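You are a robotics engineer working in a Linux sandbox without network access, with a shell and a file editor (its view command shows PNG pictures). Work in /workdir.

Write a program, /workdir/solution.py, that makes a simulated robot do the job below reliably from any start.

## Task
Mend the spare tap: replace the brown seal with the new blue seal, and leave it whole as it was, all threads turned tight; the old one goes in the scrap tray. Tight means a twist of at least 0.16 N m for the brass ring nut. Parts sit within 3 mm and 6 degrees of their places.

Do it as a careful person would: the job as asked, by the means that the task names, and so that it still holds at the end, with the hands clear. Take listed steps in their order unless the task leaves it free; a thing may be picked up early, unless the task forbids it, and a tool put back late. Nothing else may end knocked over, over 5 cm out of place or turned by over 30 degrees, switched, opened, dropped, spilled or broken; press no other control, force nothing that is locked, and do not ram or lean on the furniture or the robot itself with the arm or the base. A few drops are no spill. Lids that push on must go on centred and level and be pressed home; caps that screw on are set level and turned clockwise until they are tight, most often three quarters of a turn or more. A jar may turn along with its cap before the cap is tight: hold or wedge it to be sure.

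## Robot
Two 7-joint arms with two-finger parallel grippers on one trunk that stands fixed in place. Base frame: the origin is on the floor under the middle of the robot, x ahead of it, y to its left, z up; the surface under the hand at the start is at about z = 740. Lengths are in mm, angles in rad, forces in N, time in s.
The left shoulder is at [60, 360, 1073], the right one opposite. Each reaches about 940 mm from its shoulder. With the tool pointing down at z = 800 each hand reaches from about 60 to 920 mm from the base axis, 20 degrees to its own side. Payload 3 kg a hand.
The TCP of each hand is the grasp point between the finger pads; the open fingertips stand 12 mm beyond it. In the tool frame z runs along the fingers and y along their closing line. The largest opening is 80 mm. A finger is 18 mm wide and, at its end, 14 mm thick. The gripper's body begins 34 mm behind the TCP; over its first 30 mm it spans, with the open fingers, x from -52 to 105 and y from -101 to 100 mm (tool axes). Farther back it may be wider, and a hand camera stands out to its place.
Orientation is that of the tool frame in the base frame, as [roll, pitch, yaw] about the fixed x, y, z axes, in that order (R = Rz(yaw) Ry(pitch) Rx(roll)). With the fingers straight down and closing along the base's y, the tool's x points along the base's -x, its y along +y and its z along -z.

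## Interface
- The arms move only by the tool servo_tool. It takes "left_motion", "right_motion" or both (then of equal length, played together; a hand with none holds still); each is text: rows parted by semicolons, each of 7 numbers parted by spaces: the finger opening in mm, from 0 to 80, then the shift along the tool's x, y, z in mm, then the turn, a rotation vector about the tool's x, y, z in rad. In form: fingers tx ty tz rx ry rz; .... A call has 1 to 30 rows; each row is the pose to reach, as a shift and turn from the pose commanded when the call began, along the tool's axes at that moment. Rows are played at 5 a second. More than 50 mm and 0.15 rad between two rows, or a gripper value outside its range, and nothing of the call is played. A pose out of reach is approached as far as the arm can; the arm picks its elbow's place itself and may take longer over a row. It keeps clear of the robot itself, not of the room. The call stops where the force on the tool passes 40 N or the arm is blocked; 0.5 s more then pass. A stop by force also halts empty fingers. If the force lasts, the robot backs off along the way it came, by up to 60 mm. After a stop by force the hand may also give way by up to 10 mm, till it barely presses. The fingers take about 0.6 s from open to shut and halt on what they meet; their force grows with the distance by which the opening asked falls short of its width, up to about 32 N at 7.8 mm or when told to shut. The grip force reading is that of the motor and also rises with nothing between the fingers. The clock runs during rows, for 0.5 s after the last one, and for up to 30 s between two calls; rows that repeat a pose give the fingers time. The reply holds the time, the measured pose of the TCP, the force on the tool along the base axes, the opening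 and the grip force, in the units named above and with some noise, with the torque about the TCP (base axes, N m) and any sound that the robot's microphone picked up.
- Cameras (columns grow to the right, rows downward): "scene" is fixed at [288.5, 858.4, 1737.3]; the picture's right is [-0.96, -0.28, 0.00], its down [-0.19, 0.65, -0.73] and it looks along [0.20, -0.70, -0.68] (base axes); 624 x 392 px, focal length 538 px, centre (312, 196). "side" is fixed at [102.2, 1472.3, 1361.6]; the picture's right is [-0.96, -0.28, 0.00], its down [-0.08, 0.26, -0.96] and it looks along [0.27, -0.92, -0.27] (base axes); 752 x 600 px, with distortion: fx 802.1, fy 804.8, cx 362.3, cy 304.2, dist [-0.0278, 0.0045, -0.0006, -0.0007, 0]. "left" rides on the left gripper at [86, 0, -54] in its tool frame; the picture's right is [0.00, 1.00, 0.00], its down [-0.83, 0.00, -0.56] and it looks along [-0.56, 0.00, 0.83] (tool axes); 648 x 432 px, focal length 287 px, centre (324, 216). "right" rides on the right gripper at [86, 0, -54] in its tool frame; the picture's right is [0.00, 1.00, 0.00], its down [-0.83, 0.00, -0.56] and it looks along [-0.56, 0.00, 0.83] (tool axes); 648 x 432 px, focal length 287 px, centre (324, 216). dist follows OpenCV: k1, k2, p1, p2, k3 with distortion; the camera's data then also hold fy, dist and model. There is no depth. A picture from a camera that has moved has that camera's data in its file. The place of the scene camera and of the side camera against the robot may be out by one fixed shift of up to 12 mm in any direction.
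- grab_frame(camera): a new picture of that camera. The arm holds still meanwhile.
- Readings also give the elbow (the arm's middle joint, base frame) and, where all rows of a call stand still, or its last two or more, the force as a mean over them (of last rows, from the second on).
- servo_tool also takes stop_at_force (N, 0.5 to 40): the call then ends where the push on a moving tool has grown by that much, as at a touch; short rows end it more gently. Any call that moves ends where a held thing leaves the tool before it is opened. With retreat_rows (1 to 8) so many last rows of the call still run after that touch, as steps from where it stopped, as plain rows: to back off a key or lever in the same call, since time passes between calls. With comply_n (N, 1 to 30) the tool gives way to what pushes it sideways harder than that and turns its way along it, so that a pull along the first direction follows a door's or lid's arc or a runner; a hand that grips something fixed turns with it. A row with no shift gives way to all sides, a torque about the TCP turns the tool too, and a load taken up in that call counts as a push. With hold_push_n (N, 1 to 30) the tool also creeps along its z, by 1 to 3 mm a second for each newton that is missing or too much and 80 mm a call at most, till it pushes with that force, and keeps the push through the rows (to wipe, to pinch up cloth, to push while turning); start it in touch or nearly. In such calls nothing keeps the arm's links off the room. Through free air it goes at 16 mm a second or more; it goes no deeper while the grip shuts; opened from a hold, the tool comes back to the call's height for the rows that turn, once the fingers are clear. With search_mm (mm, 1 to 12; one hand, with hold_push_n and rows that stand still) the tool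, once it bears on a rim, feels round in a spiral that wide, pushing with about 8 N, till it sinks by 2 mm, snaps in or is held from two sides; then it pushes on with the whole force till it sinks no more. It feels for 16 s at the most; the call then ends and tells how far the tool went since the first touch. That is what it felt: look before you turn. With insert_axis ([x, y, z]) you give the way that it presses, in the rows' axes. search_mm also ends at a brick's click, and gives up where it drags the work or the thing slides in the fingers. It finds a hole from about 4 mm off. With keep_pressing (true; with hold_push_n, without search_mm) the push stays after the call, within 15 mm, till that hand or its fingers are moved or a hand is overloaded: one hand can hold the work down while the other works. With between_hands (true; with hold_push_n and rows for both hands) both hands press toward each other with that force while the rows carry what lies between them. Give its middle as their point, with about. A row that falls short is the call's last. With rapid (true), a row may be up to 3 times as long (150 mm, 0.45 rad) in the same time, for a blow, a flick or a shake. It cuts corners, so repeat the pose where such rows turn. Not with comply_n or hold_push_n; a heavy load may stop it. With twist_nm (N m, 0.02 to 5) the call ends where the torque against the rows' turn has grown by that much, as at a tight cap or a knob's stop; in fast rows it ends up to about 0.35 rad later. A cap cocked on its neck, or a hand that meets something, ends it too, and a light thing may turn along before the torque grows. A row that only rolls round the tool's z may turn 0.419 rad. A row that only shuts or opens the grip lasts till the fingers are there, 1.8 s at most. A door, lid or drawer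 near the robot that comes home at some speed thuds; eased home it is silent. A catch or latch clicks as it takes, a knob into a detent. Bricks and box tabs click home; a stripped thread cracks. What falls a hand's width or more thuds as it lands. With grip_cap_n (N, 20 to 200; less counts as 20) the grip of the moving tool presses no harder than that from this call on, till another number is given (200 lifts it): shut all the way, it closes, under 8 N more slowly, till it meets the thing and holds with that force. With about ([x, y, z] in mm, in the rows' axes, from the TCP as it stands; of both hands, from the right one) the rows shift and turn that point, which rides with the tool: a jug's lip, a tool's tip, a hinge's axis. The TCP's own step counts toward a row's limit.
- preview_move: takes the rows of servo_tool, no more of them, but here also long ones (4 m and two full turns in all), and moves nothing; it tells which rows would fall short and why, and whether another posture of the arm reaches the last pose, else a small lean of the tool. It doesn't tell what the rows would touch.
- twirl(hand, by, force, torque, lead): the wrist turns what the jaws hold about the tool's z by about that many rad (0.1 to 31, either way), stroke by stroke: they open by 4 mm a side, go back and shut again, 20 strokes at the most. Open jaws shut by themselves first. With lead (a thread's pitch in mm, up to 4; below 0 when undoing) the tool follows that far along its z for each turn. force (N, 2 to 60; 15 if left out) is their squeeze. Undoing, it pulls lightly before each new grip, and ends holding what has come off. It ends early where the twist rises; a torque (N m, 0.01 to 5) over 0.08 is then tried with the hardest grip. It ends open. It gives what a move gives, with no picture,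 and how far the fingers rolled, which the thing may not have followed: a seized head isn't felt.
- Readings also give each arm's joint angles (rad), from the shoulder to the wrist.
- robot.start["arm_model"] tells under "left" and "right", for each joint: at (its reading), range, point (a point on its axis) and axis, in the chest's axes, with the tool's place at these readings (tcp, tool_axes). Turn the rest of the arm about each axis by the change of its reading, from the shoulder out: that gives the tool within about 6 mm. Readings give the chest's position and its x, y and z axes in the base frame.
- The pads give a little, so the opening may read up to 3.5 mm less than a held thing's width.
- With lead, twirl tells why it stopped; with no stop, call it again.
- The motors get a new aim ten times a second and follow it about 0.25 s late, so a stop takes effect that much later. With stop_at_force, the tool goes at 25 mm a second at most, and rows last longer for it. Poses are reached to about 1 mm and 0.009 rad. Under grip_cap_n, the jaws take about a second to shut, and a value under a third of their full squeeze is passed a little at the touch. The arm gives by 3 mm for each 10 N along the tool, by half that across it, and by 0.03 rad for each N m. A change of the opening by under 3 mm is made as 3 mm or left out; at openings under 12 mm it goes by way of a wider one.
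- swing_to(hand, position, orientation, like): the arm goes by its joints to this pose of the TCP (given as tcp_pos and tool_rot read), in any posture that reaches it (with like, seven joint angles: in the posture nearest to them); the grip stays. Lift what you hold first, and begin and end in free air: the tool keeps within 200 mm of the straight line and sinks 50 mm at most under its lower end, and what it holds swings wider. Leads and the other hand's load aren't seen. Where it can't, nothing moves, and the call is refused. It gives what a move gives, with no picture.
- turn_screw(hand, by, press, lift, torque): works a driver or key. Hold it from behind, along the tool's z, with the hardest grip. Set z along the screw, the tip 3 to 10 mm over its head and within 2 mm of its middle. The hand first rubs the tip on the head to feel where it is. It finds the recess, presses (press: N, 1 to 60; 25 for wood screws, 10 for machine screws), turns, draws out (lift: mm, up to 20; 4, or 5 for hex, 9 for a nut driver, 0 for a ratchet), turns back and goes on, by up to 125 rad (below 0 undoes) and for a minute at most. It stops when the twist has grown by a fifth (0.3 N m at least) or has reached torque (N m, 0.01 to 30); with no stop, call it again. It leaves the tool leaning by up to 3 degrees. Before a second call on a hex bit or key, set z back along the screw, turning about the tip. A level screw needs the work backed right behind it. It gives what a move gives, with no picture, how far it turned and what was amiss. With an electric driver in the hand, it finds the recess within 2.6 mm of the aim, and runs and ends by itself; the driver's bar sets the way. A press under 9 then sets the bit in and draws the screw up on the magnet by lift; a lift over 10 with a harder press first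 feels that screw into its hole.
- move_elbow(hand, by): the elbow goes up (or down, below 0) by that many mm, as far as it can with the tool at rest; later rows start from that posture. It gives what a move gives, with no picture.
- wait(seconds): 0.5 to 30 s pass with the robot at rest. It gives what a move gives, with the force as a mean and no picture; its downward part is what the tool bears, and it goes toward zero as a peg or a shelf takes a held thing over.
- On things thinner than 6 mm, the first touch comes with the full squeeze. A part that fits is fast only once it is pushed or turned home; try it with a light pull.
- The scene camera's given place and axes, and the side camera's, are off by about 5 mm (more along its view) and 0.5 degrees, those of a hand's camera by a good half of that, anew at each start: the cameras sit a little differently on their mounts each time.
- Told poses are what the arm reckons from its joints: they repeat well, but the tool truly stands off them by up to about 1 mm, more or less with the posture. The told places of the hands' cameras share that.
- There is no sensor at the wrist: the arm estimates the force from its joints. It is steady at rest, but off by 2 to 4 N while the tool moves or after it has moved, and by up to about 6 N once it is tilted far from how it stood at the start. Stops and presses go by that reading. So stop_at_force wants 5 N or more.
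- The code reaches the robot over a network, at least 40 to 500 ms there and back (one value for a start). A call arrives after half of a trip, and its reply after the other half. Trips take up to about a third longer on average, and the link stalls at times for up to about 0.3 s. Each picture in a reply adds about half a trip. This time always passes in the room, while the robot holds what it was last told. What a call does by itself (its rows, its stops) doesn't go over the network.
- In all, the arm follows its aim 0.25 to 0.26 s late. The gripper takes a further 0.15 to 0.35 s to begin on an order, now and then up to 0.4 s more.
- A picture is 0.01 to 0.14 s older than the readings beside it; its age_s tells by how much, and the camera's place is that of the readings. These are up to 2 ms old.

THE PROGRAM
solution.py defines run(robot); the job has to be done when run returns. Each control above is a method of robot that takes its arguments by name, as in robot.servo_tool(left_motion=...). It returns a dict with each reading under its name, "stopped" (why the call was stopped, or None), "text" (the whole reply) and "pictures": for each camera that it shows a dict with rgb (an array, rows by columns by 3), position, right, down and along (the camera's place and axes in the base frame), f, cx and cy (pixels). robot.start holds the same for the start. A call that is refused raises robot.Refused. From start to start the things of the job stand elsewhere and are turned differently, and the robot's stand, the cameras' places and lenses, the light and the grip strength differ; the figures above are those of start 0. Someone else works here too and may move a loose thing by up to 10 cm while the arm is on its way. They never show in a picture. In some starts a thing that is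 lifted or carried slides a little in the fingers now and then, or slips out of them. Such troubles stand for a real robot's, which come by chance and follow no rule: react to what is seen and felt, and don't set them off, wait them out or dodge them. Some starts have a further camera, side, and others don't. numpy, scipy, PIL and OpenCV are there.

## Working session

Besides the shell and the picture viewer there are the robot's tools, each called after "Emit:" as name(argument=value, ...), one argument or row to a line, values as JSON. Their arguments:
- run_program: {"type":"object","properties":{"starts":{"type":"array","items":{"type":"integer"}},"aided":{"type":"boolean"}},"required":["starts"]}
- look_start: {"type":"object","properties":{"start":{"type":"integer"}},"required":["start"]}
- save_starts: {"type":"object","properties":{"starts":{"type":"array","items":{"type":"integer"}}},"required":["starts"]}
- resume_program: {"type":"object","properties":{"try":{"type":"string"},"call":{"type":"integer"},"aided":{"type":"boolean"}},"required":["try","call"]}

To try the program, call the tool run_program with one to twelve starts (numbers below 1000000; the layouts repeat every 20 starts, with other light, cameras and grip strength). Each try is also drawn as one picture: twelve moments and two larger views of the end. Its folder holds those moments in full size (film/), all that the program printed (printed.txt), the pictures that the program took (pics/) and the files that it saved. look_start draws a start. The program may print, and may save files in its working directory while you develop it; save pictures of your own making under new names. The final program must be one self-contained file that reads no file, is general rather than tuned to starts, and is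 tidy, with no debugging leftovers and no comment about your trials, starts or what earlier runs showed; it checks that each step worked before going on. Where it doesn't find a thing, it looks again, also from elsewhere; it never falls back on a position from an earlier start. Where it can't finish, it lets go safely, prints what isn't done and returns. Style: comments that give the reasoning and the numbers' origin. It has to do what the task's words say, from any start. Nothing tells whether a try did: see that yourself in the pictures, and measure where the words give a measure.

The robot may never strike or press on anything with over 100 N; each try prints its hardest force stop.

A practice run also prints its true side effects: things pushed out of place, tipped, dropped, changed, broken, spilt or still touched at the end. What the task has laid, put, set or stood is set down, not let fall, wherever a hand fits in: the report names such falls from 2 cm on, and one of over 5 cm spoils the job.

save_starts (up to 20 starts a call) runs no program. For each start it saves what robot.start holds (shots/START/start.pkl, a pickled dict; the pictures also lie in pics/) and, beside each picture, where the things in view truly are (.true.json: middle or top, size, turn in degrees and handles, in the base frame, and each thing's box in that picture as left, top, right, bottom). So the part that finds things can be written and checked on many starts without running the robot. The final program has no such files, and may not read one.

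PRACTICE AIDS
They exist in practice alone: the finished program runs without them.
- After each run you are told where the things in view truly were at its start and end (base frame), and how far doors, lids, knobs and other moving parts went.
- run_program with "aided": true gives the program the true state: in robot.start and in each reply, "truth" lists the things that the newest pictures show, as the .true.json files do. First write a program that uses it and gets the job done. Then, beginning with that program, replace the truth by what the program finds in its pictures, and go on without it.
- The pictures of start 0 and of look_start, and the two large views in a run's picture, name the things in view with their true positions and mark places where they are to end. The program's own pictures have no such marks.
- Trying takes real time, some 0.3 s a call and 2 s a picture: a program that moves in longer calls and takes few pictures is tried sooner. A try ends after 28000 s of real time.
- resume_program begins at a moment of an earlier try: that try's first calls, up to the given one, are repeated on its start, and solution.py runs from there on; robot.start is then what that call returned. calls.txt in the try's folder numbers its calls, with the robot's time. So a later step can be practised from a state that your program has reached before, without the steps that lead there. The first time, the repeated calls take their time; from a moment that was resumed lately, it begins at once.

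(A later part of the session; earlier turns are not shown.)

```bash
cd /workdir && cat src/e_job.py | sed -n 1,430p
```

```text
# --------------------------------------------------------------------------
# The job.
# --------------------------------------------------------------------------

ATTEMPTS = 10
LEFT_REST = np.array([430.0, 520.0, 1080.0])
LOOKOUTS = [(620, -130), (620, 60), (600, -330), (450, -100)]    # at 1100, they cover the bench
# Parts are laid out in rows before the tap and to its right, far end first: the handle comes off
# first, and its lever needs the room. 75 between them lets the open fingers in.
PARKING = [(x, y) for x in (-150, -240) for y in (-320, -245, -170, -95)]
HANDOVER = [(-250, y) for y in (60, -10, 130, 200)]
CLEARING = [(-300, y) for y in range(-160, 140, 40)]    # to set a toppled part upright
ELBOW_ROOM = 390            # nearer to the shoulder, the arm folds too far to lean the hand over
OVERVIEWS = [(-190, -280), (-190, 60)]      # from 430 over these, the camera sees the whole bench
PARKING_YAW = 90
PEG_HEADING = 200           # on the peg the spout points away from the tap and the leaflet
SEAL_TILT = 60              # leaning so, the hand passes the stem and reaches the foot of the post
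SEAL_YAW = -90              # the right hand then leans toward its own side
ANY_YAW = range(0, 360, 15)


def rim_grip(part, pose):
    """Where to take a part by its round body, and the yaws from which the work can go on.

    The fingers close along a level diameter, with the camera on the side that the top leans to.
    They take a toppled handle by the rim of its underside, clear of the lever.
    """
    if part is HANDLE and pose.lean < TOPPLED:
        return pose.at(0, 0, part.hold), [pose.heading + 180]
    if pose.lean < ASKEW:
        return pose.at(0, 0, part.hold), ANY_YAW
    grip = pose.at(0, 0, -1 if part.shape.rods else part.face[1] / 2)
    if pose.lean < 180 - ASKEW:
        return grip, [heading_of(pose.axis) + 180]
    return grip, [pose.heading + 90, pose.heading - 90] if part.shape.rods else ANY_YAW


def carrying_grip(part, pose):
    """The same for lifting a part; the spout is taken by its tube, which is nearer its weight."""
    if part is not SPOUT:
        return rim_grip(part, pose)
    start, end, _ = TUBE[0]
    return pose.at(TUBE_GRIP, 0, part.hold), [heading_of(pose.at(*end) - pose.at(*start))]


def next_yaw(part, pose):
    """The yaw for a part's next grip in the clearing, and how far that is from the best one.

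    To turn a part up, the hand has room and reach on the diagonal. The spout's tube then points
    toward the robot, away from the parked parts.
    """
    yaws, wanted = carrying_grip(part, pose)[1], PARKING_YAW
    if pose.lean > TOPPLED:
        yaws, wanted = [yaws[0] + 180] if part is SPOUT else yaws, -45
    miss = min((nearest_turn(yaw - wanted, 0) for yaw in yaws), key=abs)
    return wanted + miss, abs(miss)


def hand_underside(width):
    """Points on the open hand in the tool frame, from the task's figures and the pictures."""
    # Fingertips, knuckles, palm, the box behind it, the camera: x from and to, half of y, and z.
    faces = [(-9, 9, width / 2 + 24, 12), (-12, 12, width / 2 + 36, -8), (-31, 31, 100, -34),
             (-52, -20, 18, -44), (20, 106, 15, -51)]
    return np.array([(x, y, z) for back, front, side, z in faces
                     for x in np.linspace(back, front, 6) for y in np.linspace(-side, side, 15)])


def both_ways(yaws):
    return [yaw + turn for turn in (0, 180) for yaw in yaws]


def stands(part, pose):
    """Whether a part can be taken as for mounting it. The spout always tips onto its nozzle."""
    if part is SPOUT:
        return pose.lean < TOPPLED and abs(np.degrees(pose.frame[2, 1])) < ASKEW
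    return pose.lean < ASKEW / 2


class Job:
    def __init__(self, robot):
        self.left, self.right = Hand(robot, 'left'), Hand(robot, 'right')
        self.tap = self.peg = None          # the post's axis at z = 0; the pose of the peg's plate
        self.home = {}                      # by name: each part's pose on the finished tap
        self.where = {}                     # by name: where each part is, or was last
        self.lost = {NEW_SEAL.name}         # the parts that have to be looked for
        self.spots = []                     # free places on the table
        self.clearing = self.tray = None
        self.overviews = []                 # of the bench as it was, to tell where a part fell
        self.setbacks = 0                   # in this step; each changes how to look and grip

    # ---- Looking round ----

    def survey(self):
        """Find the tap, calibrate the right camera on its handle, and find room for the parts."""
        self.left.travel(LEFT_REST, 0, 0, 20)
        hand = self.right
        hand.opening = 70
        for place in LOOKOUTS:
            hand.rise(CLEAR)
            hand.travel(np.array([*place, 1100.0]), 0, 0, 20)
            views = [hand.view()]
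            handle = find_handle(views[0], HANDLE.seat)
            if handle:
                break
        else:
            raise Trouble('the tap is not to be seen')
        dot = handle.base + HANDLE.face[1] * UP
        views += [hand.look_at(dot, *side) for side in ((200, 0), (150, 0), (150, 180))]
        self.tap, hand.mount = calibrate(views, hand.shift, dot)
        lever = with_heading(views, HANDLE, Pose(at_height(self.tap, HANDLE.seat))).heading
        # Two more views, the last as near as a held part, settle the error along the line of sight.
        for height in (70, 8):
            hand.travel(at_height(self.tap, dot[2] + height), nearest_turn(lever + 180, MID_YAW))
            views.append(hand.view())
        self.tap, hand.mount = calibrate(views, hand.shift, dot)
        for part in (HANDLE, DOME, NUT, SLIP_RING, SPOUT, OLD_SEAL):
            pose = Pose(at_height(self.tap, part.seat))
            self.home[part.name] = with_heading(views[:4], part, pose) if part.shape.rods else pose
        self.where = {**self.home, NEW_SEAL.name: Pose(at_height(self.tap - [150, -50, 0], RAILS))}
        self.home[NEW_SEAL.name] = self.home[OLD_SEAL.name]

        self.overviews = [self.overview(offset) for offset in OVERVIEWS]
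        self.clearing = max(self.free_spots(hand, CLEARING)[0],
                            key=lambda spot: min(apart(spot, hand.shoulder), ELBOW_ROOM))
        self.spots, view = self.free_spots(hand, PARKING)
        self.find_peg([*views[:2], view])

    def find_peg(self, views):
        """The peg stands beside the block, in line with it. It is wood on wood, so it is found by
        its plate, and then measured from close by and from three sides."""
        hand, bench = self.right, self.home[HANDLE.name].frame
        guess = Pose(at_height(self.tap + bench @ [180, 80, 0], TABLE), bench)
        for reach in (50, 150):
            rough = fit(views, PEG, guess, (reach, reach, 0, 0, 0, 8))
            hand.opening = 78
            views = [hand.look_at(at_height(rough.base, PEG_TOP), 190, yaw) for yaw in (0, 90, 180)]
            self.peg = fit(views, PEG, rough, (6, 6, 0, 0, 0, 4))
            if self.peg.score > 0.2:
                return
        raise Trouble('the peg for the spout is not to be seen')

    def on_tap(self, pose):
        return apart(pose.base, self.tap) < 28 and pose.base[2] > BLOCK_TOP + 5

    def on_peg(self, pose):
        return apart(pose.base, self.peg.base) < 12 and pose.base[2] > PEG_PLATE - 5

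    def overview(self, offset):
        hand = self.right
        hand.opening = 78
        eye = at_height(hand.within(self.tap + [*offset, 0], REACH - 220), TABLE + 430)
        hand.swing(eye, 0, 26, CAMERA)
        return hand.view()

    def locate(self, part):
        """Where a part is; it is looked for if it has been out of sight or has slipped."""
        if part.name in self.lost:
            self.clear_away(self.left)
            pose = self.look_on_posts(part)
            if not pose or pose.score < PLAIN:
                pose = best([pose, self.look_on_bench(part)], GLIMPSED)
            if not pose:
                # The overviews leave out the tap, so the next search starts there.
                self.where[part.name] = self.home[part.name]
                raise Trouble(f'the {part.name} is not to be seen')
            self.where[part.name] = pose
            self.lost.discard(part.name)
        return self.where[part.name]

    def look_on_posts(self, part):
        """A part that was last over the tap or the peg may have fallen onto it."""
        self.right.opening = 78
        posts = [(at_height(self.tap, part.seat), STEM_TOP)]
        if part is SPOUT:
            posts.append((at_height(self.peg.base, PEG_PLATE), PEG_TOP))
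        poses = []
        for foot, top in posts:
            if apart(foot, self.where[part.name].base) < 80:
                views = self.right.look_round(at_height(foot, top - 30), 30 * (self.setbacks % 3))
                poses.append(find_on_post(views, part, foot, top))
        return best(poses, GLIMPSED)

    def sightings(self, part):
        """Patches on the bench that may be a part, each with the overview that shows it."""
        for k in np.roll(range(len(OVERVIEWS)), self.setbacks + (part is NEW_SEAL)):
            view = self.overview(OVERVIEWS[k])
            mask = tints(view)[1] if part is NEW_SEAL else new_edges(view, self.overviews[k])
            unknown = mask.astype(np.uint8)
            for *top, radius in self.bodies(part):
                ends = view.project([top, top - 25 * UP]).astype(int)
                thickness = 2 * (radius + 3) * view.focal / (view.eye - top)[2]
                cv2.line(unknown, *ends, 0, int(thickness))
            # The smallest part, a seal, marks about 300 pixels.
            places = [view.on_level(pixel, TABLE + 15) for pixel in patches(unknown, 130)]
            for place in sorted(places, key=partial(apart, self.where[part.name].base))[:3]:
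                yield place, view, KDTree(np.argwhere(mask)[:, ::-1])

    def look_on_bench(self, part):
        """Find a part's posture from above a patch, and measure it from two sides."""
        hand, found = self.right, None
        for place, overview, marks in self.sightings(part):
            def allowed(shape, pose):
                points = pose.base + outline(shape, pose, overview.eye)[0]
                return (np.mean(marks.query(overview.project(points))[0] < 4) > 0.6
                        and min(pose.base[2], *points[:, 2]) > TABLE - 8
                        and apart(np.array(self.bodies(part))[:, :3], pose.base).min() > 15)

            view = hand.look_down(place, hand.azimuth(place) + 80 * (self.setbacks % 2))
            rough = find_from_afar(view, part, place, allowed)
            if rough:
                middle = rough.at(0, 0, part.face[1] / 2)
                views = hand.look_round(middle, 30 * (self.setbacks % 3))
                box = sight_box(view, middle, 10)
                found = best([found, find_lying(views, part, *box, allowed)])
                if found and found.score > PLAIN:
                    break
        if not found:
            return None
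        floors = [TABLE, RAILS, BLOCK_TOP]
        if self.tray is not None and apart(found.base, self.tray) < 50:
            floors = [TRAY_FLOOR]
        return settled(found, min(floors, key=lambda z: abs(z - found.base[2])))

    def bodies(self, part):
        """The post, the peg and all other parts as upright discs: x, y, top and radius."""
        discs = [(*at_height(self.tap, z), 29) for z in (STEM_TOP, POST_TOP, POST_TOP - 28)]
        discs.append((*at_height(self.peg.base, PEG_TOP), 20))
        for other in (HANDLE, DOME, NUT, SLIP_RING, SPOUT, OLD_SEAL):
            pose = self.where[other.name]
            if other is not part and other.name not in self.lost:
                discs.append((*pose.base + other.face[1] * UP, 29))
                for start, end, _ in other.shape.rods:
                    discs += [(*pose.at(*point) + 10 * UP, 12)
                              for point in np.linspace(start, np.multiply(end, [1.3, 1, 1]), 8)]
        return discs

    def obstacles(self, part):
        """What a hand has to miss on its way down: these, the block and the leaflet's easel."""
        bench = Pose(at_height(self.tap, BLOCK_TOP), self.home[HANDLE.name].frame)
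        block = [(*bench.at(x, y, 0), 2)
                 for x in np.linspace(-73, 73, 13) for y in np.linspace(-50, 50, 9)]
        # The easel starts 143 behind the tap and slopes back; huge discs stand in for its steps.
        easel = [(*bench.at(0, 143 + 0.65 * rise + 5000, 0)[:2], TABLE + rise + 20, 5000)
                 for rise in range(0, 140, 20)]
        return np.array(block + easel + self.bodies(part))

    def way_in(self, hand, part, grip, yaws, tilts=(0,)):
        """Of these yaws and tilts, the easiest that keep the hand 12 clear of everything on its
        way down, or else as clear as can be; and that clearance."""
        discs, underside = self.obstacles(part), hand_underside(part.width)
        preferred = PARKING_YAW - 60 * (self.setbacks % 3)

        def room(yaw, tilt):
            points = (grip + underside @ attitude(yaw, 0, tilt).T)[:, None]
            return np.min(apart(points, discs[:, :3]) - discs[:, 3],
                          where=discs[:, 2] > points[..., 2] - 4, initial=12)

        def merit(way):
            yaw, tilt, clearance = way
            return clearance - 0.3 * abs(tilt) - 0.001 * abs(yaw - preferred)

        ways = [(yaw, tilt, room(yaw, tilt))
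                for yaw in hand.easy_yaws(grip, yaws) for tilt in tilts]
        return max(ways, key=merit, default=(None, None, -np.inf))

    # ---- Taking and laying down ----

    def clear_away(self, hand):
        """Make room for the other hand."""
        hand.rise(CLEAR)
        if hand is self.left and apart(hand.at, LEFT_REST) > 10:
            hand.travel(LEFT_REST, 0, 0, 20)
        elif hand is self.right:
            hand.travel(at_height(self.tap + [-130, -280, 0], CLEAR + 35), 30, 0, 0)

    def fetch(self, part, hand):
        """Get a part upright into the hand and up to the travelling height, from wherever it is."""
        for _ in range(ATTEMPTS):
            pose = self.locate(part)
            if part is SPOUT and (self.on_tap(pose) or self.on_peg(pose)):
                return self.lift_spout(pose)
            grip, yaws = carrying_grip(part, pose)
            if self.on_tap(pose):
                self.draw_off(part, pose)
                if pose.lean < ASKEW and part not in SEALS:
                    return None
                self.put_aside(self.right)
            elif apart(grip, hand.shoulder) > REACH:
                self.move_aside(self.left if hand is self.right else self.right, part, pose)
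            elif stands(part, pose) and self.way_in(hand, part, grip, yaws)[2] > -3:
                return self.lift_spout(pose) if part is SPOUT else self.pick_up(hand, part, pose)
            elif pose.lean < 70 or not self.ready_to_turn(part, pose):
                self.move_aside(hand, part, pose)
            elif part is SPOUT:
                self.roll_up(pose)
            else:
                self.turn_up(part, pose)
        self.setbacks += ATTEMPTS // 2          # much more of the same would not help
        raise Trouble(f'the {part.name} cannot be set upright')

    def grasp(self, hand, part, pose, z, width=None, leeway=3):
        """Go down to z with open fingers, shut them, and check by their gap what they hold."""
        self.lost.add(part.name)
        if hand.feel(z, force=8) > z + leeway:
            raise Trouble(f'the fingers met something on their way to the {part.name}')
        opening, gap = hand.opening, hand.fingers(0)
        widths = (part.width, SQUASHED) if part in SEALS else (width or part.width,)
        if min(abs(gap - width) for width in widths) > leeway:
            hand.fingers(opening)
            raise Trouble(f'the fingers closed to {gap:.0f}, which is not the {part.name}')
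        hand.hold(part, pose)

    def hover(self, hand, part, grip, yaw, opening):
        """Bring the open hand over a part, with the other hand out of the way."""
        self.clear_away(self.left if hand is self.right else self.right)
        self.lost.add(part.name)
        hand.opening = opening
        hand.rise(CLEAR)
        hand.travel(at_height(grip, CLEAR), yaw, 0, 0)

    def pick_up(self, hand, part, pose):
        """Take a part that lies flat. It may have been moved, so look again just before."""
        grip, yaws = carrying_grip(part, pose)
        self.hover(hand, part, grip, self.way_in(hand, part, grip, yaws)[0], part.width + 20)
        hand.travel(grip + 50 * UP)
        view = hand.view()
        seen = best([fit([view], part.shape, pose, (14, 14, 0, 0, 0, 10 if part.shape.rods else 0),
                         accept=partial(has_colour, view, part))])
        if not seen:
            raise Trouble(f'the {part.name} is no longer where it was')
        # The left camera is not calibrated, and may be 6 off.
        if apart(seen.base, pose.base) > (1.5 if hand is self.right else 8) or part is HANDLE:
            pose = seen
        grip = pose.at(0, 0, part.hold)
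        hand.travel(grip + 24 * UP)
        self.grasp(hand, part, pose, grip[2])
        hand.rise(CLEAR)

    # ---- Parts that have fallen ----

    def ready_to_turn(self, part, pose):
        return apart(pose.base, self.clearing) < 45 and next_yaw(part, pose)[1] < 20

    def move_aside(self, hand, part, pose):
        """Take a part as it lies, and put it down where there is room, facing the right way."""
        grip, yaws = carrying_grip(part, pose)
        # On the block, a part is too near the tap for an upright hand.
        yaw, tilt, _ = self.way_in(hand, part, grip, both_ways(yaws), (0, -25, 45))
        self.hover(hand, part, grip, yaw, part.width + 20)
        hand.travel(tilt=tilt)
        self.grasp(hand, part, pose, max(grip[2], TABLE + (17 if tilt else 14)), leeway=6)
        self.put_aside(hand)

    def headroom(self, part, start, goal):
        """The lowest height at which to carry a part between two places. If it slips from there,
        it stays near; from the height of the stem it tumbles, and may roll off the table."""
        discs = self.obstacles(part)
        gaps = apart(np.linspace(start, goal, 12)[:, None], discs[:, :3]) - discs[:, 3]
        # The hand, and the longest of its loads, reach less than 115 from the TCP.
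        top = np.max(discs[:, 2], where=gaps.min(axis=0) < 115, initial=TRAY_RIM)
        return min(top + part.hold + 30, CLEAR)

    def put_aside(self, hand):
        """Lower the held part onto bare table, however it is held, and let it settle."""
        part = hand.load[0]
        if hand is self.right and part is not OLD_SEAL:
            def drawback(yaw):
                pose = hand.held.turned(hand.at, (yaw - hand.angles[0]) * UP)
                return next_yaw(part, pose)[1] + 0.03 * abs(yaw)

            spot, yaw = self.clearing, min(range(-110, 250, 5), key=drawback)
        else:
            spot = self.free_spots(hand, HANDOVER)[0][0]
            yaw = hand.azimuth(spot) + 30
        z = self.headroom(part, hand.aim, spot)
        hand.rise(z)
        hand.travel(at_height(spot, z), yaw)
        hand.travel(at_height(spot + hand.at - hand.held.base, min(z, TABLE + 90)))
        hand.feel(TABLE + 14)
        self.where[part.name] = hand.held
        hand.fingers(78)
        hand.rise(CLEAR)

    def turn_up(self, part, pose):
        """Turn a part a quarter toward upright: take it leaning one way, lay it leaning the other.

        Over a table the hand can lean by 30 toward its camera and by 56 away from it.
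        """
        hand, yaw = self.right, next_yaw(part, pose)[0]
        # Taken near the fingertips, so that they do not reach the table before it.
        grip = pose.base if part is DOME else rim_grip(part, pose)[0]
        grip = grip - 5 * attitude(yaw, 0, -30)[:, 2]
        hand.opening = part.width + 20
        hand.swing(at_height(grip, HIGH), yaw, 0)
        hand.travel(grip + 40 * UP, tilt=-30)
        self.grasp(hand, part, pose, max(grip[2], TABLE + 17), leeway=4)
        hand.rise(TABLE + 65)
        # The last turn may fall short, as the part then rights itself; that lets the hand go lower.
        tilt, lowest = (56, 21) if pose.lean > 135 else (50, 17)
        hand.travel(tilt=tilt, turn=5)
        hand.feel(TABLE + lowest)
        self.where[part.name] = hand.held
        if part is DOME:
            # It is too top-heavy to lie on its side. So it is held lightly, and rolled on over its
            # rim: first with a drag along the table, then down past its tipping point.
            hand.fingers(DOME.width - 2)
            hand.go(hand.aim + 14 * toward(yaw) - 3 * UP, step=2)
            hand.go(at_height(hand.aim + 10 * toward(yaw), TABLE + lowest), step=2)
        hand.fingers(78)
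        hand.go(hand.aim + 45 * toward(yaw) + 5 * UP, step=8)
        hand.rise(CLEAR)

    def roll_up(self, pose):
        """The same for the spout, which is rolled by its tube. Sideways the hand leans by only 55
        in all, so the loosened fingers then nudge the tube over the tipping point."""
        hand, yaw = self.right, next_yaw(SPOUT, pose)[0]
        way = np.copysign(1, pose.axis @ toward(yaw + 90))
        grip = carrying_grip(SPOUT, pose)[0] - 5 * attitude(yaw, -20 * way, 0)[:, 2]
        hand.opening = 36
        hand.swing(at_height(grip, HIGH), yaw, 0)
        hand.travel(grip + 40 * UP, roll=-20 * way)
        self.grasp(hand, SPOUT, pose, max(grip[2], TABLE + 24), leeway=4)
        hand.rise(TABLE + 60)
        hand.travel(roll=35 * way, turn=5)
        hand.feel(TABLE + 33)
        self.where[SPOUT.name] = hand.held
        hand.fingers(SPOUT.width + 4)
        hand.go(hand.aim - 15 * way * toward(yaw + 90), step=3)
```

```bash
cd /workdir && cat src/e_job.py | sed -n 430,860p
```

```text
        hand.go(hand.aim - 15 * way * toward(yaw + 90), step=3)
        hand.fingers(45)
        hand.go(hand.aim - 40 * hand.axes[:, 2], step=10)
        hand.travel(at_height(hand.aim, CLEAR), roll=0)

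    def tap_yaw(self):
        """With this yaw the fingers close square to the spout, and so stay clear of its tube."""
        return nearest_turn(self.home[SPOUT.name].heading, MID_YAW)

    def draw_off(self, part, pose):
        """Take a part off the post with the right hand, straight from above."""
        hand, (grip, yaws) = self.right, rim_grip(part, pose)
        if part in SEALS:
            grip = pose.at(0, 0, 4)             # deep, as it will sag on leaving the stem
        # Lower than this, the palm would come down on the stem.
        grip[2] = max(grip[2], STEM_TOP - 33)
        if pose.lean > ASKEW:
            yaw = self.way_in(hand, part, grip, both_ways(yaws))[0]
        else:
            yaw = nearest_turn(yaws[0], MID_YAW) if part is HANDLE else self.tap_yaw()
        self.hover(hand, part, grip, yaw, part.width + 20)
        hand.travel(grip + 20 * UP)
        self.grasp(hand, part, pose, grip[2])
        if part is NUT:
            self.unscrew()
        elif part in (HANDLE, DOME) and pose.base[2] < part.seat + 1 and not pose.score:
            # The fingers have centred on a part that is fast: that places the axis best of all.
            self.tap = hand.centred(self.tap)
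        if hand.held.base[2] < STEM_TOP and part not in SEALS:
            hand.go(hand.aim + (STEM_TOP + 4 - hand.held.base[2]) * UP, step=5)
        hand.rise(CLEAR)

    def unscrew(self):
        """Turn the nut back in strokes, rising with its thread, until a light pull lifts it."""
        hand, (first, last) = self.right, (-60, 220)
        for _ in range(8):
            hand.go(hand.aim + PITCH * (last - hand.angles[0]) / 360 * UP, yaw=last)
            z = hand.aim[2]
            if hand.feel(z + 9, force=8) > z + 6:
                return
            hand.go(at_height(hand.aim, z))
            nut = Pose(at_height(self.tap, hand.held.base[2]))
            hand.fingers(NUT.width + 20)
            hand.travel(at_height(self.tap, z), first, 0, 0)
            self.grasp(hand, NUT, nut, z)
        hand.fingers(NUT.width + 20)
        raise Trouble('the ring nut does not come free')

    def free_spots(self, hand, offsets):
        """These places beside the tap, with those first where a picture shows bare table."""
        spots = [at_height(self.tap + [x, y, 0], TABLE) for x, y in offsets]
        view = hand.look_down(np.mean(spots, axis=0), 0)
        return sorted(spots, key=lambda spot: clutter(view, spot) > 0.03), view

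    def park(self):
        """Set the part that the right hand holds on the first free parking spot."""
        hand, part = self.right, self.right.load[0]
        taken = np.array([pose.base for name, pose in self.where.items() if name != part.name])
        for spot in self.spots:
            if apart(taken, spot).min() > 60:
                hand.rise(CLEAR)
                hand.travel(at_height(spot, CLEAR), PARKING_YAW)
                if self.lay(hand, spot):
                    return
        raise Trouble(f'there is no free place for the {part.name}')

    def lay(self, hand, spot, opening=None):
        """Lower the held part onto a spot and let go, unless it meets something well above."""
        hand.check_load()
        hand.carry(spot + 25 * UP)
        if hand.lower(spot[2] - 3, spot[2] + 3) > spot[2] + 9:
            return False
        pose = Pose(at_height(hand.held.base, spot[2]), level(hand.held.heading))
        self.release(hand, hand.load[0], pose, opening)
        return True

    def release(self, hand, part, pose, opening=None):
        self.where[part.name] = pose
        self.lost.discard(part.name)
        hand.fingers(opening or part.width + 20)
        hand.rise(CLEAR)

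    def take_off(self, part):
        self.fetch(part, self.right)
        if part is SPOUT:
            self.hang_spout(at_height(self.peg.base, PEG_PLATE), PEG_TOP, PEG_END, PEG_HEADING)
        else:
            self.park()

    # ---- Putting parts back ----

    def thread_on(self, foot, top, enough, heading=None):
        """Lower the held part over a post that ends at top, until its underside is below enough.

        The holes have under 1 mm of play, about as much as the arm's own error, so a part often
        lands on the rim first; the arm's spiral search then finds the way in.
        """
        hand = self.right
        for _ in range(3):
            hand.check_load()
            hand.carry(at_height(foot, top + 6), heading)
            if apart(hand.held.base, foot) > 0.6:
                hand.adopt()
                hand.carry(at_height(foot, top + 6), heading)
            for _ in range(3):
                if hand.lower(foot[2] - 6, enough) > enough:
                    hand.check_load()
                if hand.held.base[2] <= enough:
                    return
                before = hand.at[2]
                hand.search(8)
                if hand.held.base[2] <= enough:
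                    return
                if hand.at[2] > before - 1.5:
                    break
            hand.go(hand.aim + (top + 6 - hand.held.base[2]) * UP, step=6)
        raise Trouble(f'the {hand.load[0].name} does not go on')

    def put_on(self, part):
        hand, home = self.right, self.home[part.name]
        self.fetch(part, hand)
        snaps = hand.snaps
        heading = home.heading if part is HANDLE else None
        hand.travel(at_height(self.tap, CLEAR), nearest_turn(home.heading + 180, MID_YAW)
                    if part is HANDLE else self.tap_yaw())
        self.thread_on(at_height(self.tap, part.seat), STEM_TOP, part.seat + part.slack, heading)
        if part is NUT:
            self.tighten()
        elif part is not SLIP_RING:
            self.press_home(snaps)
        self.release(hand, part, self.seated(part))
        self.inspect(part)

    def press_home(self, snaps):
        """The dome and the handle are clips; by the task, 24 N is the most that one needs."""
        hand = self.right
        for force in (26, 32):
            hand.go(hand.aim - 20 * UP, step=1.5, stop_at_force=force)
            if hand.snaps > snaps:
                return
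        raise Trouble(f'the {hand.load[0].name} did not snap home')

    def tighten(self):
        """Screw the nut down, to about twice the 0.16 N m that the task asks for.

        The pads slip on it near 0.4 N m, a weak grip sooner; so the last calls settle for less.
        """
        hand, turns = self.right, 0
        self.where[NUT.name] = self.seated(NUT)
        for torque in (0.3, 0.3, 0.25, 0.21):
            # However the nut lay in the fingers, they take it anew: upright, centred and deep.
            z = NUT.seat + NUT.hold + PITCH * max(THREAD_TURNS - turns, 0)
            hand.fingers(NUT.width + 20)
            hand.travel(at_height(self.tap, z), self.tap_yaw(), 0, 0)
            wrist = hand.reading('joint angles')[-1]
            stopped = hand.call('twirl', hand=hand.side, by=25, force=20, torque=torque, lead=PITCH)
            turns += abs(hand.reply['fingers rolled']) / (2 * np.pi)
            hand.angles[0] -= np.degrees(hand.reading('joint angles')[-1] - wrist)
            hand.adopt()
            hand.opening = hand.gap
            if 'twist' in stopped:
                if turns < THREAD_TURNS - 0.5:
                    raise Trouble('the ring nut has jammed on its thread')
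                return
        raise Trouble('the ring nut does not get tight')

    def seated(self, part):
        return self.home[part.name]._replace(base=at_height(self.tap, part.seat))

    def inspect(self, part):
        """Check by sight that a part sits in its place; in doubt, look for it from other sides."""
        home = self.seated(part)

        def in_place(pose):
            return self.on_tap(pose) and pose.lean < 7 and pose.base[2] < part.seat + part.slack + 3

        spread = (1, 1, 8, 6, 6, 10 if part.shape.rods else 0)
        seen = confirm(self.right.view(), part.shape, home, spread)
        if seen.score < GLIMPSED or not in_place(seen):
            self.lost.add(part.name)
            if not in_place(self.locate(part)):
                raise Trouble(f'the {part.name} does not sit in its place')
        self.where[part.name] = home

    # ---- The spout ----

    def lift_spout(self, pose):
        """Take the spout by its tube, level it so that its sleeve runs free, and draw it off."""
        hand, grip = self.right, carrying_grip(SPOUT, pose)[0]
        self.hover(hand, SPOUT, grip, nearest_turn(pose.heading, MID_YAW), 45)
        # It may have swivelled. The tube's weight cocks the sleeve by the 2 degrees of its play.
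        heading = with_heading([hand.view()], SPOUT, pose, 15).heading
        if abs(nearest_turn(heading - pose.heading, 0)) < 5:
            heading = pose.heading
        dip = max(2, -np.degrees(np.arcsin(pose.frame[2, 0])))
        pose = Pose(pose.base, leaning(heading, dip))
        grip = pose.at(TUBE_GRIP, 0, SPOUT.hold + 2)
        hand.travel(grip + 25 * UP, nearest_turn(heading, hand.angles[0]), 0, dip - 2)
        self.grasp(hand, SPOUT, pose, grip[2])
        hand.go(hand.held.base + 4 * UP, tilt=hand.righting()[2], point=hand.load[1].base)
        top = POST_TOP if self.on_tap(pose) else PEG_TOP
        hand.go(hand.aim + (top + 6 - hand.held.base[2]) * UP, step=5)
        hand.rise(CLEAR)

    def hang_spout(self, foot, top, end, heading):
        """Lower the held spout over a post that has this end, and let go of it.

        A push of 4 N on the sleeve turns the spout in the pads, so it cannot feel for the post.
        Instead the camera looks down the sleeve and sees both, and its own error drops out.
        """
        hand = self.right
        for _ in range(ATTEMPTS):
            hand.rise(CLEAR)
            hand.carry(at_height(foot, STEM_TOP + 22), heading)
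            hand.check_load()
            hand.carry(at_height(foot, top + 5), heading, step=20)
            seen = fit([hand.view()], end, Pose(at_height(foot, TABLE)), (6, 6, 0, 0, 0, 0))
            if seen.score > SEEN:
                foot = at_height(seen.base, foot[2])
            hand.carry(at_height(foot, top + 5), heading)
            hand.lower(top - 8)
            spread = (4, 1.5, 9, 2, 9, 0)
            sleeve = fit([hand.view()], SPOUT.shape, hand.held, spread, level(heading))
            if (sleeve.score > SEEN and sleeve.base[2] < top - 4
                    and hand.lower(foot[2] - 4, foot[2] + 2) < foot[2] + 10):
                self.release(hand, SPOUT, Pose(foot, level(heading)), 45)
                return
        raise Trouble('the spout does not go on')

    def put_on_spout(self):
        home = self.seated(SPOUT)
        self.fetch(SPOUT, self.right)
        self.hang_spout(home.base, POST_TOP, POST_END, home.heading)
        self.inspect(SPOUT)

    def swing_back(self, part, x, z, width):
        """The nut drags the spout round a little, and the handle may turn as it goes on. Shut on
        the tube or lever at (x, z), the fingers centre it where it stood, more finely than a look.

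        If they miss it, it has swung far; it is then found by sight and led back.
        """
        hand, home = self.right, self.seated(part)
        poses = [home]
        if self.setbacks:
            poses.insert(0, with_heading(hand.look_round(home.at(0, 0, z)), part, home))
        for pose in poses:
            grip = pose.at(x, 0, z)
            self.hover(hand, part, grip, nearest_turn(pose.heading + 180, MID_YAW), 78)
            hand.travel(grip + 30 * UP)
            self.grasp(hand, part, pose, grip[2], width)
            hand.orbit(self.tap, hand.angles[0] + nearest_turn(home.heading - pose.heading, 0))
            self.release(hand, part, home, 45)

    # ---- The seals ----

    def lift_old_seal(self):
        """Take the old seal off the post with the left hand; False if it is not there.

        Down on the flange the pads reach it only with a corner. That will not hold once it leaves
        the stem, squashes and sags by 10. So it is first hung on the post's rim and taken anew.
        """
        hand, yaw, axis = self.left, 105, self.tap
        back = toward(yaw)
        self.clear_away(self.right)
        hand.opening = 76
        hand.rise(CLEAR)
        hand.travel(at_height(axis + 120 * back, CLEAR + 55), yaw, 0, 45)
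        hand.travel(at_height(axis + 5 * back, CLEAR - 15), tilt=SEAL_TILT)
        # At this height the fingers' corners just clear the flange.
        hand.travel(at_height(hand.aim, OLD_SEAL.seat + 30), step=20)
        try:
            self.grasp(hand, OLD_SEAL, self.seated(OLD_SEAL), OLD_SEAL.seat + 15.5)
        except Trouble:
            return False
        # The fingers have centred on the seal: that is where this arm has the axis.
        axis = hand.centred(axis)
        hand.go(at_height(axis + 5 * back, POST_TOP + 22), step=6)
        hand.go(at_height(axis + 13 * back, POST_TOP + 22), step=4)
        hand.feel(POST_TOP + 5, POST_TOP + 20, force=5, step=2)
        hand.fingers(60)
        hung = Pose(at_height(axis + 9 * back, POST_TOP - 12), leaning(yaw, 42))
        hand.travel(at_height(hung.base, POST_TOP + 9))
        self.grasp(hand, OLD_SEAL, hung, POST_TOP - 6)
        # Leaning back by the angle at which it hangs will level it, just below the fingertips.
        to_tool = attitude(0, 0, SEAL_TILT - 42).T
        hand.load = OLD_SEAL, Pose(to_tool @ (-18 * UP), to_tool)
        hand.go(at_height(axis + 6 * back, POST_TOP + 9), step=4)
        # From here on briskly: sagging back onto the stem, it would jump round and jam on a finger.
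        hand.rise(CLEAR)
        return True

    def may_be_on_flange(self):
        """Brown on brass is easier felt than seen, but a seal that hangs on the rim shows well."""
        if apart(self.where[OLD_SEAL.name].base, self.tap) > 80:
            return False
        self.clear_away(self.left)
        pose = OLD_SEAL.name in self.lost and self.look_on_posts(OLD_SEAL)
        return not pose or pose.lean < ASKEW

    def scrap_old_seal(self):
        hand = self.left
        self.clear_away(self.right)
        self.look_for_tray()
        if not (self.may_be_on_flange() and self.lift_old_seal()):
            pose = self.locate(OLD_SEAL)
            if apart(pose.base, self.tray) < 48 and pose.base[2] < TRAY_RIM - 10:
                return
            self.fetch(OLD_SEAL, hand)
        # The tray is loose, so make sure that it is still there; from low, lest the seal fall in.
        for _ in range(3):
            hand.carry(self.tray + 38 * UP)
            seen = find_tray(hand.view())
            if seen is not None and apart(seen, self.tray) < 15:
                break
            self.look_for_tray()
        if not self.lay(hand, self.tray, 56):
            raise Trouble('something is in the way over the scrap tray')
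        scrapped = fit([hand.view()], OLD_SEAL.shape, Pose(self.tray), (20, 20, 8, 0, 0, 0))
        if scrapped.score < GLIMPSED:
            self.lost.add(OLD_SEAL.name)
            raise Trouble('the brown seal does not show in the tray')

    def look_for_tray(self):
        near = self.tap + [50, 200, 0] if self.tray is None else self.tray
        for x, y in [(-40, 0), (-100, 100), (-100, -150), (-250, 0)]:
            tray = find_tray(self.left.look_down(near + [x, y, 0], 105))
            if tray is not None:
                self.tray = tray
                return
        raise Trouble('the scrap tray is not to be seen')

    def take_from_rim(self, pose):
        """Take the new seal where it hangs on the post's rim; the stem inside keeps it round."""
        hand, grip = self.right, pose.at(0, 0, 4) + 6 * UP
        self.hover(hand, NEW_SEAL, grip, nearest_turn(heading_of(pose.axis) + 180, MID_YAW), 70)
        hand.travel(grip + 20 * UP)
        self.grasp(hand, NEW_SEAL, pose, grip[2])
        hand.go(hand.aim + 6 * UP, step=3)
        hand.orbit(self.tap, SEAL_YAW)

    def put_on_new_seal(self):
        """Thread the new seal on from above, then lean the hand over to take it down the post."""
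        hand, pose = self.right, self.locate(NEW_SEAL)
        if not self.on_tap(pose):
            self.fetch(NEW_SEAL, hand)
            hand.travel(at_height(self.tap, CLEAR), SEAL_YAW)
            hand.carry(at_height(self.tap, STEM_TOP + 4))
            # The grip squashes it flat, but it springs round again with the stem inside.
            hand.lower(POST_TOP + 12)
        elif pose.base[2] > POST_TOP - 25:
            self.take_from_rim(pose)
        else:
            return                      # it has slipped, and run down the post by itself
        if hand.fingers(0) < NEW_SEAL.width - 4:
            raise Trouble('the blue seal missed the stem')
        self.thread_on(at_height(self.tap, POST_TOP - 8), POST_TOP + 4, POST_TOP - 8)
        hand.lower(POST_TOP - 14)
        # The post keeps the seal level while the pads turn on it; going a little too far and
        # back takes out the drag.
        middle = hand.load[1].base + 4 * hand.load[1].axis
        for tilt in (SEAL_TILT + 8, SEAL_TILT):
            hand.go(tilt=tilt, point=middle, turn=3)
        # The rubber drags on the post with up to 10 N.
        hand.feel(NEW_SEAL.seat + 10, NEW_SEAL.seat + 17, force=15)
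        self.release(hand, NEW_SEAL, self.seated(NEW_SEAL), 60)
        hand.travel(at_height(self.tap, CLEAR), tilt=0)
        self.inspect(NEW_SEAL)

    # ---- The whole ----

    def let_go(self):
        """After trouble: put down what the hands hold, open them and draw them back."""
        for hand in (self.left, self.right):
            if hand.load:
                self.where[hand.load[0].name] = hand.held
                # A part that will not come up off the tap is safe where it is.
                if not self.on_tap(hand.held) or hand.rise(CLEAR):
                    self.put_aside(hand)
            if hand.opening < 20:
                hand.fingers(76)
            hand.rise(CLEAR)

    def steps(self):
        stack = (HANDLE, DOME, NUT, SLIP_RING)
        return [('find the tap', self.survey),
                *[(f'take off the {part.name}', partial(self.take_off, part))
                  for part in (*stack, SPOUT)],
                ('put the brown seal in the scrap tray', self.scrap_old_seal),
                ('put on the blue seal', self.put_on_new_seal),
                ('put on the spout', self.put_on_spout),
                *[(f'put on the {part.name}', partial(self.put_on, part)) for part in stack[::-1]],
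                ('swing the spout back', partial(self.swing_back, SPOUT, 115, 59, SPOUT.width)),
                ('swing the lever back', partial(self.swing_back, HANDLE, 72, 31, LEVER_WIDTH)),
                ('take the hand away', partial(self.clear_away, self.right))]

    def attempt(self, name, step):
        self.setbacks = 0
        while self.setbacks < ATTEMPTS:
            try:
                if self.setbacks:
                    self.let_go()
                step()
                return True
            except Trouble as trouble:
                print(f'Trying to {name}: {trouble}.')
                self.setbacks += 1
                if isinstance(trouble, Slip):
                    self.where[trouble.part.name] = trouble.pose
        return False


def run(robot):
    job = Job(robot)
    steps = job.steps()
    while steps and job.attempt(*steps[0]):
        steps.pop(0)
    job.attempt('let go', job.let_go)
    if steps:
        print('Not done: ' + '; '.join(name for name, _ in steps) + '.')
    else:
        print('The tap is mended.')
```

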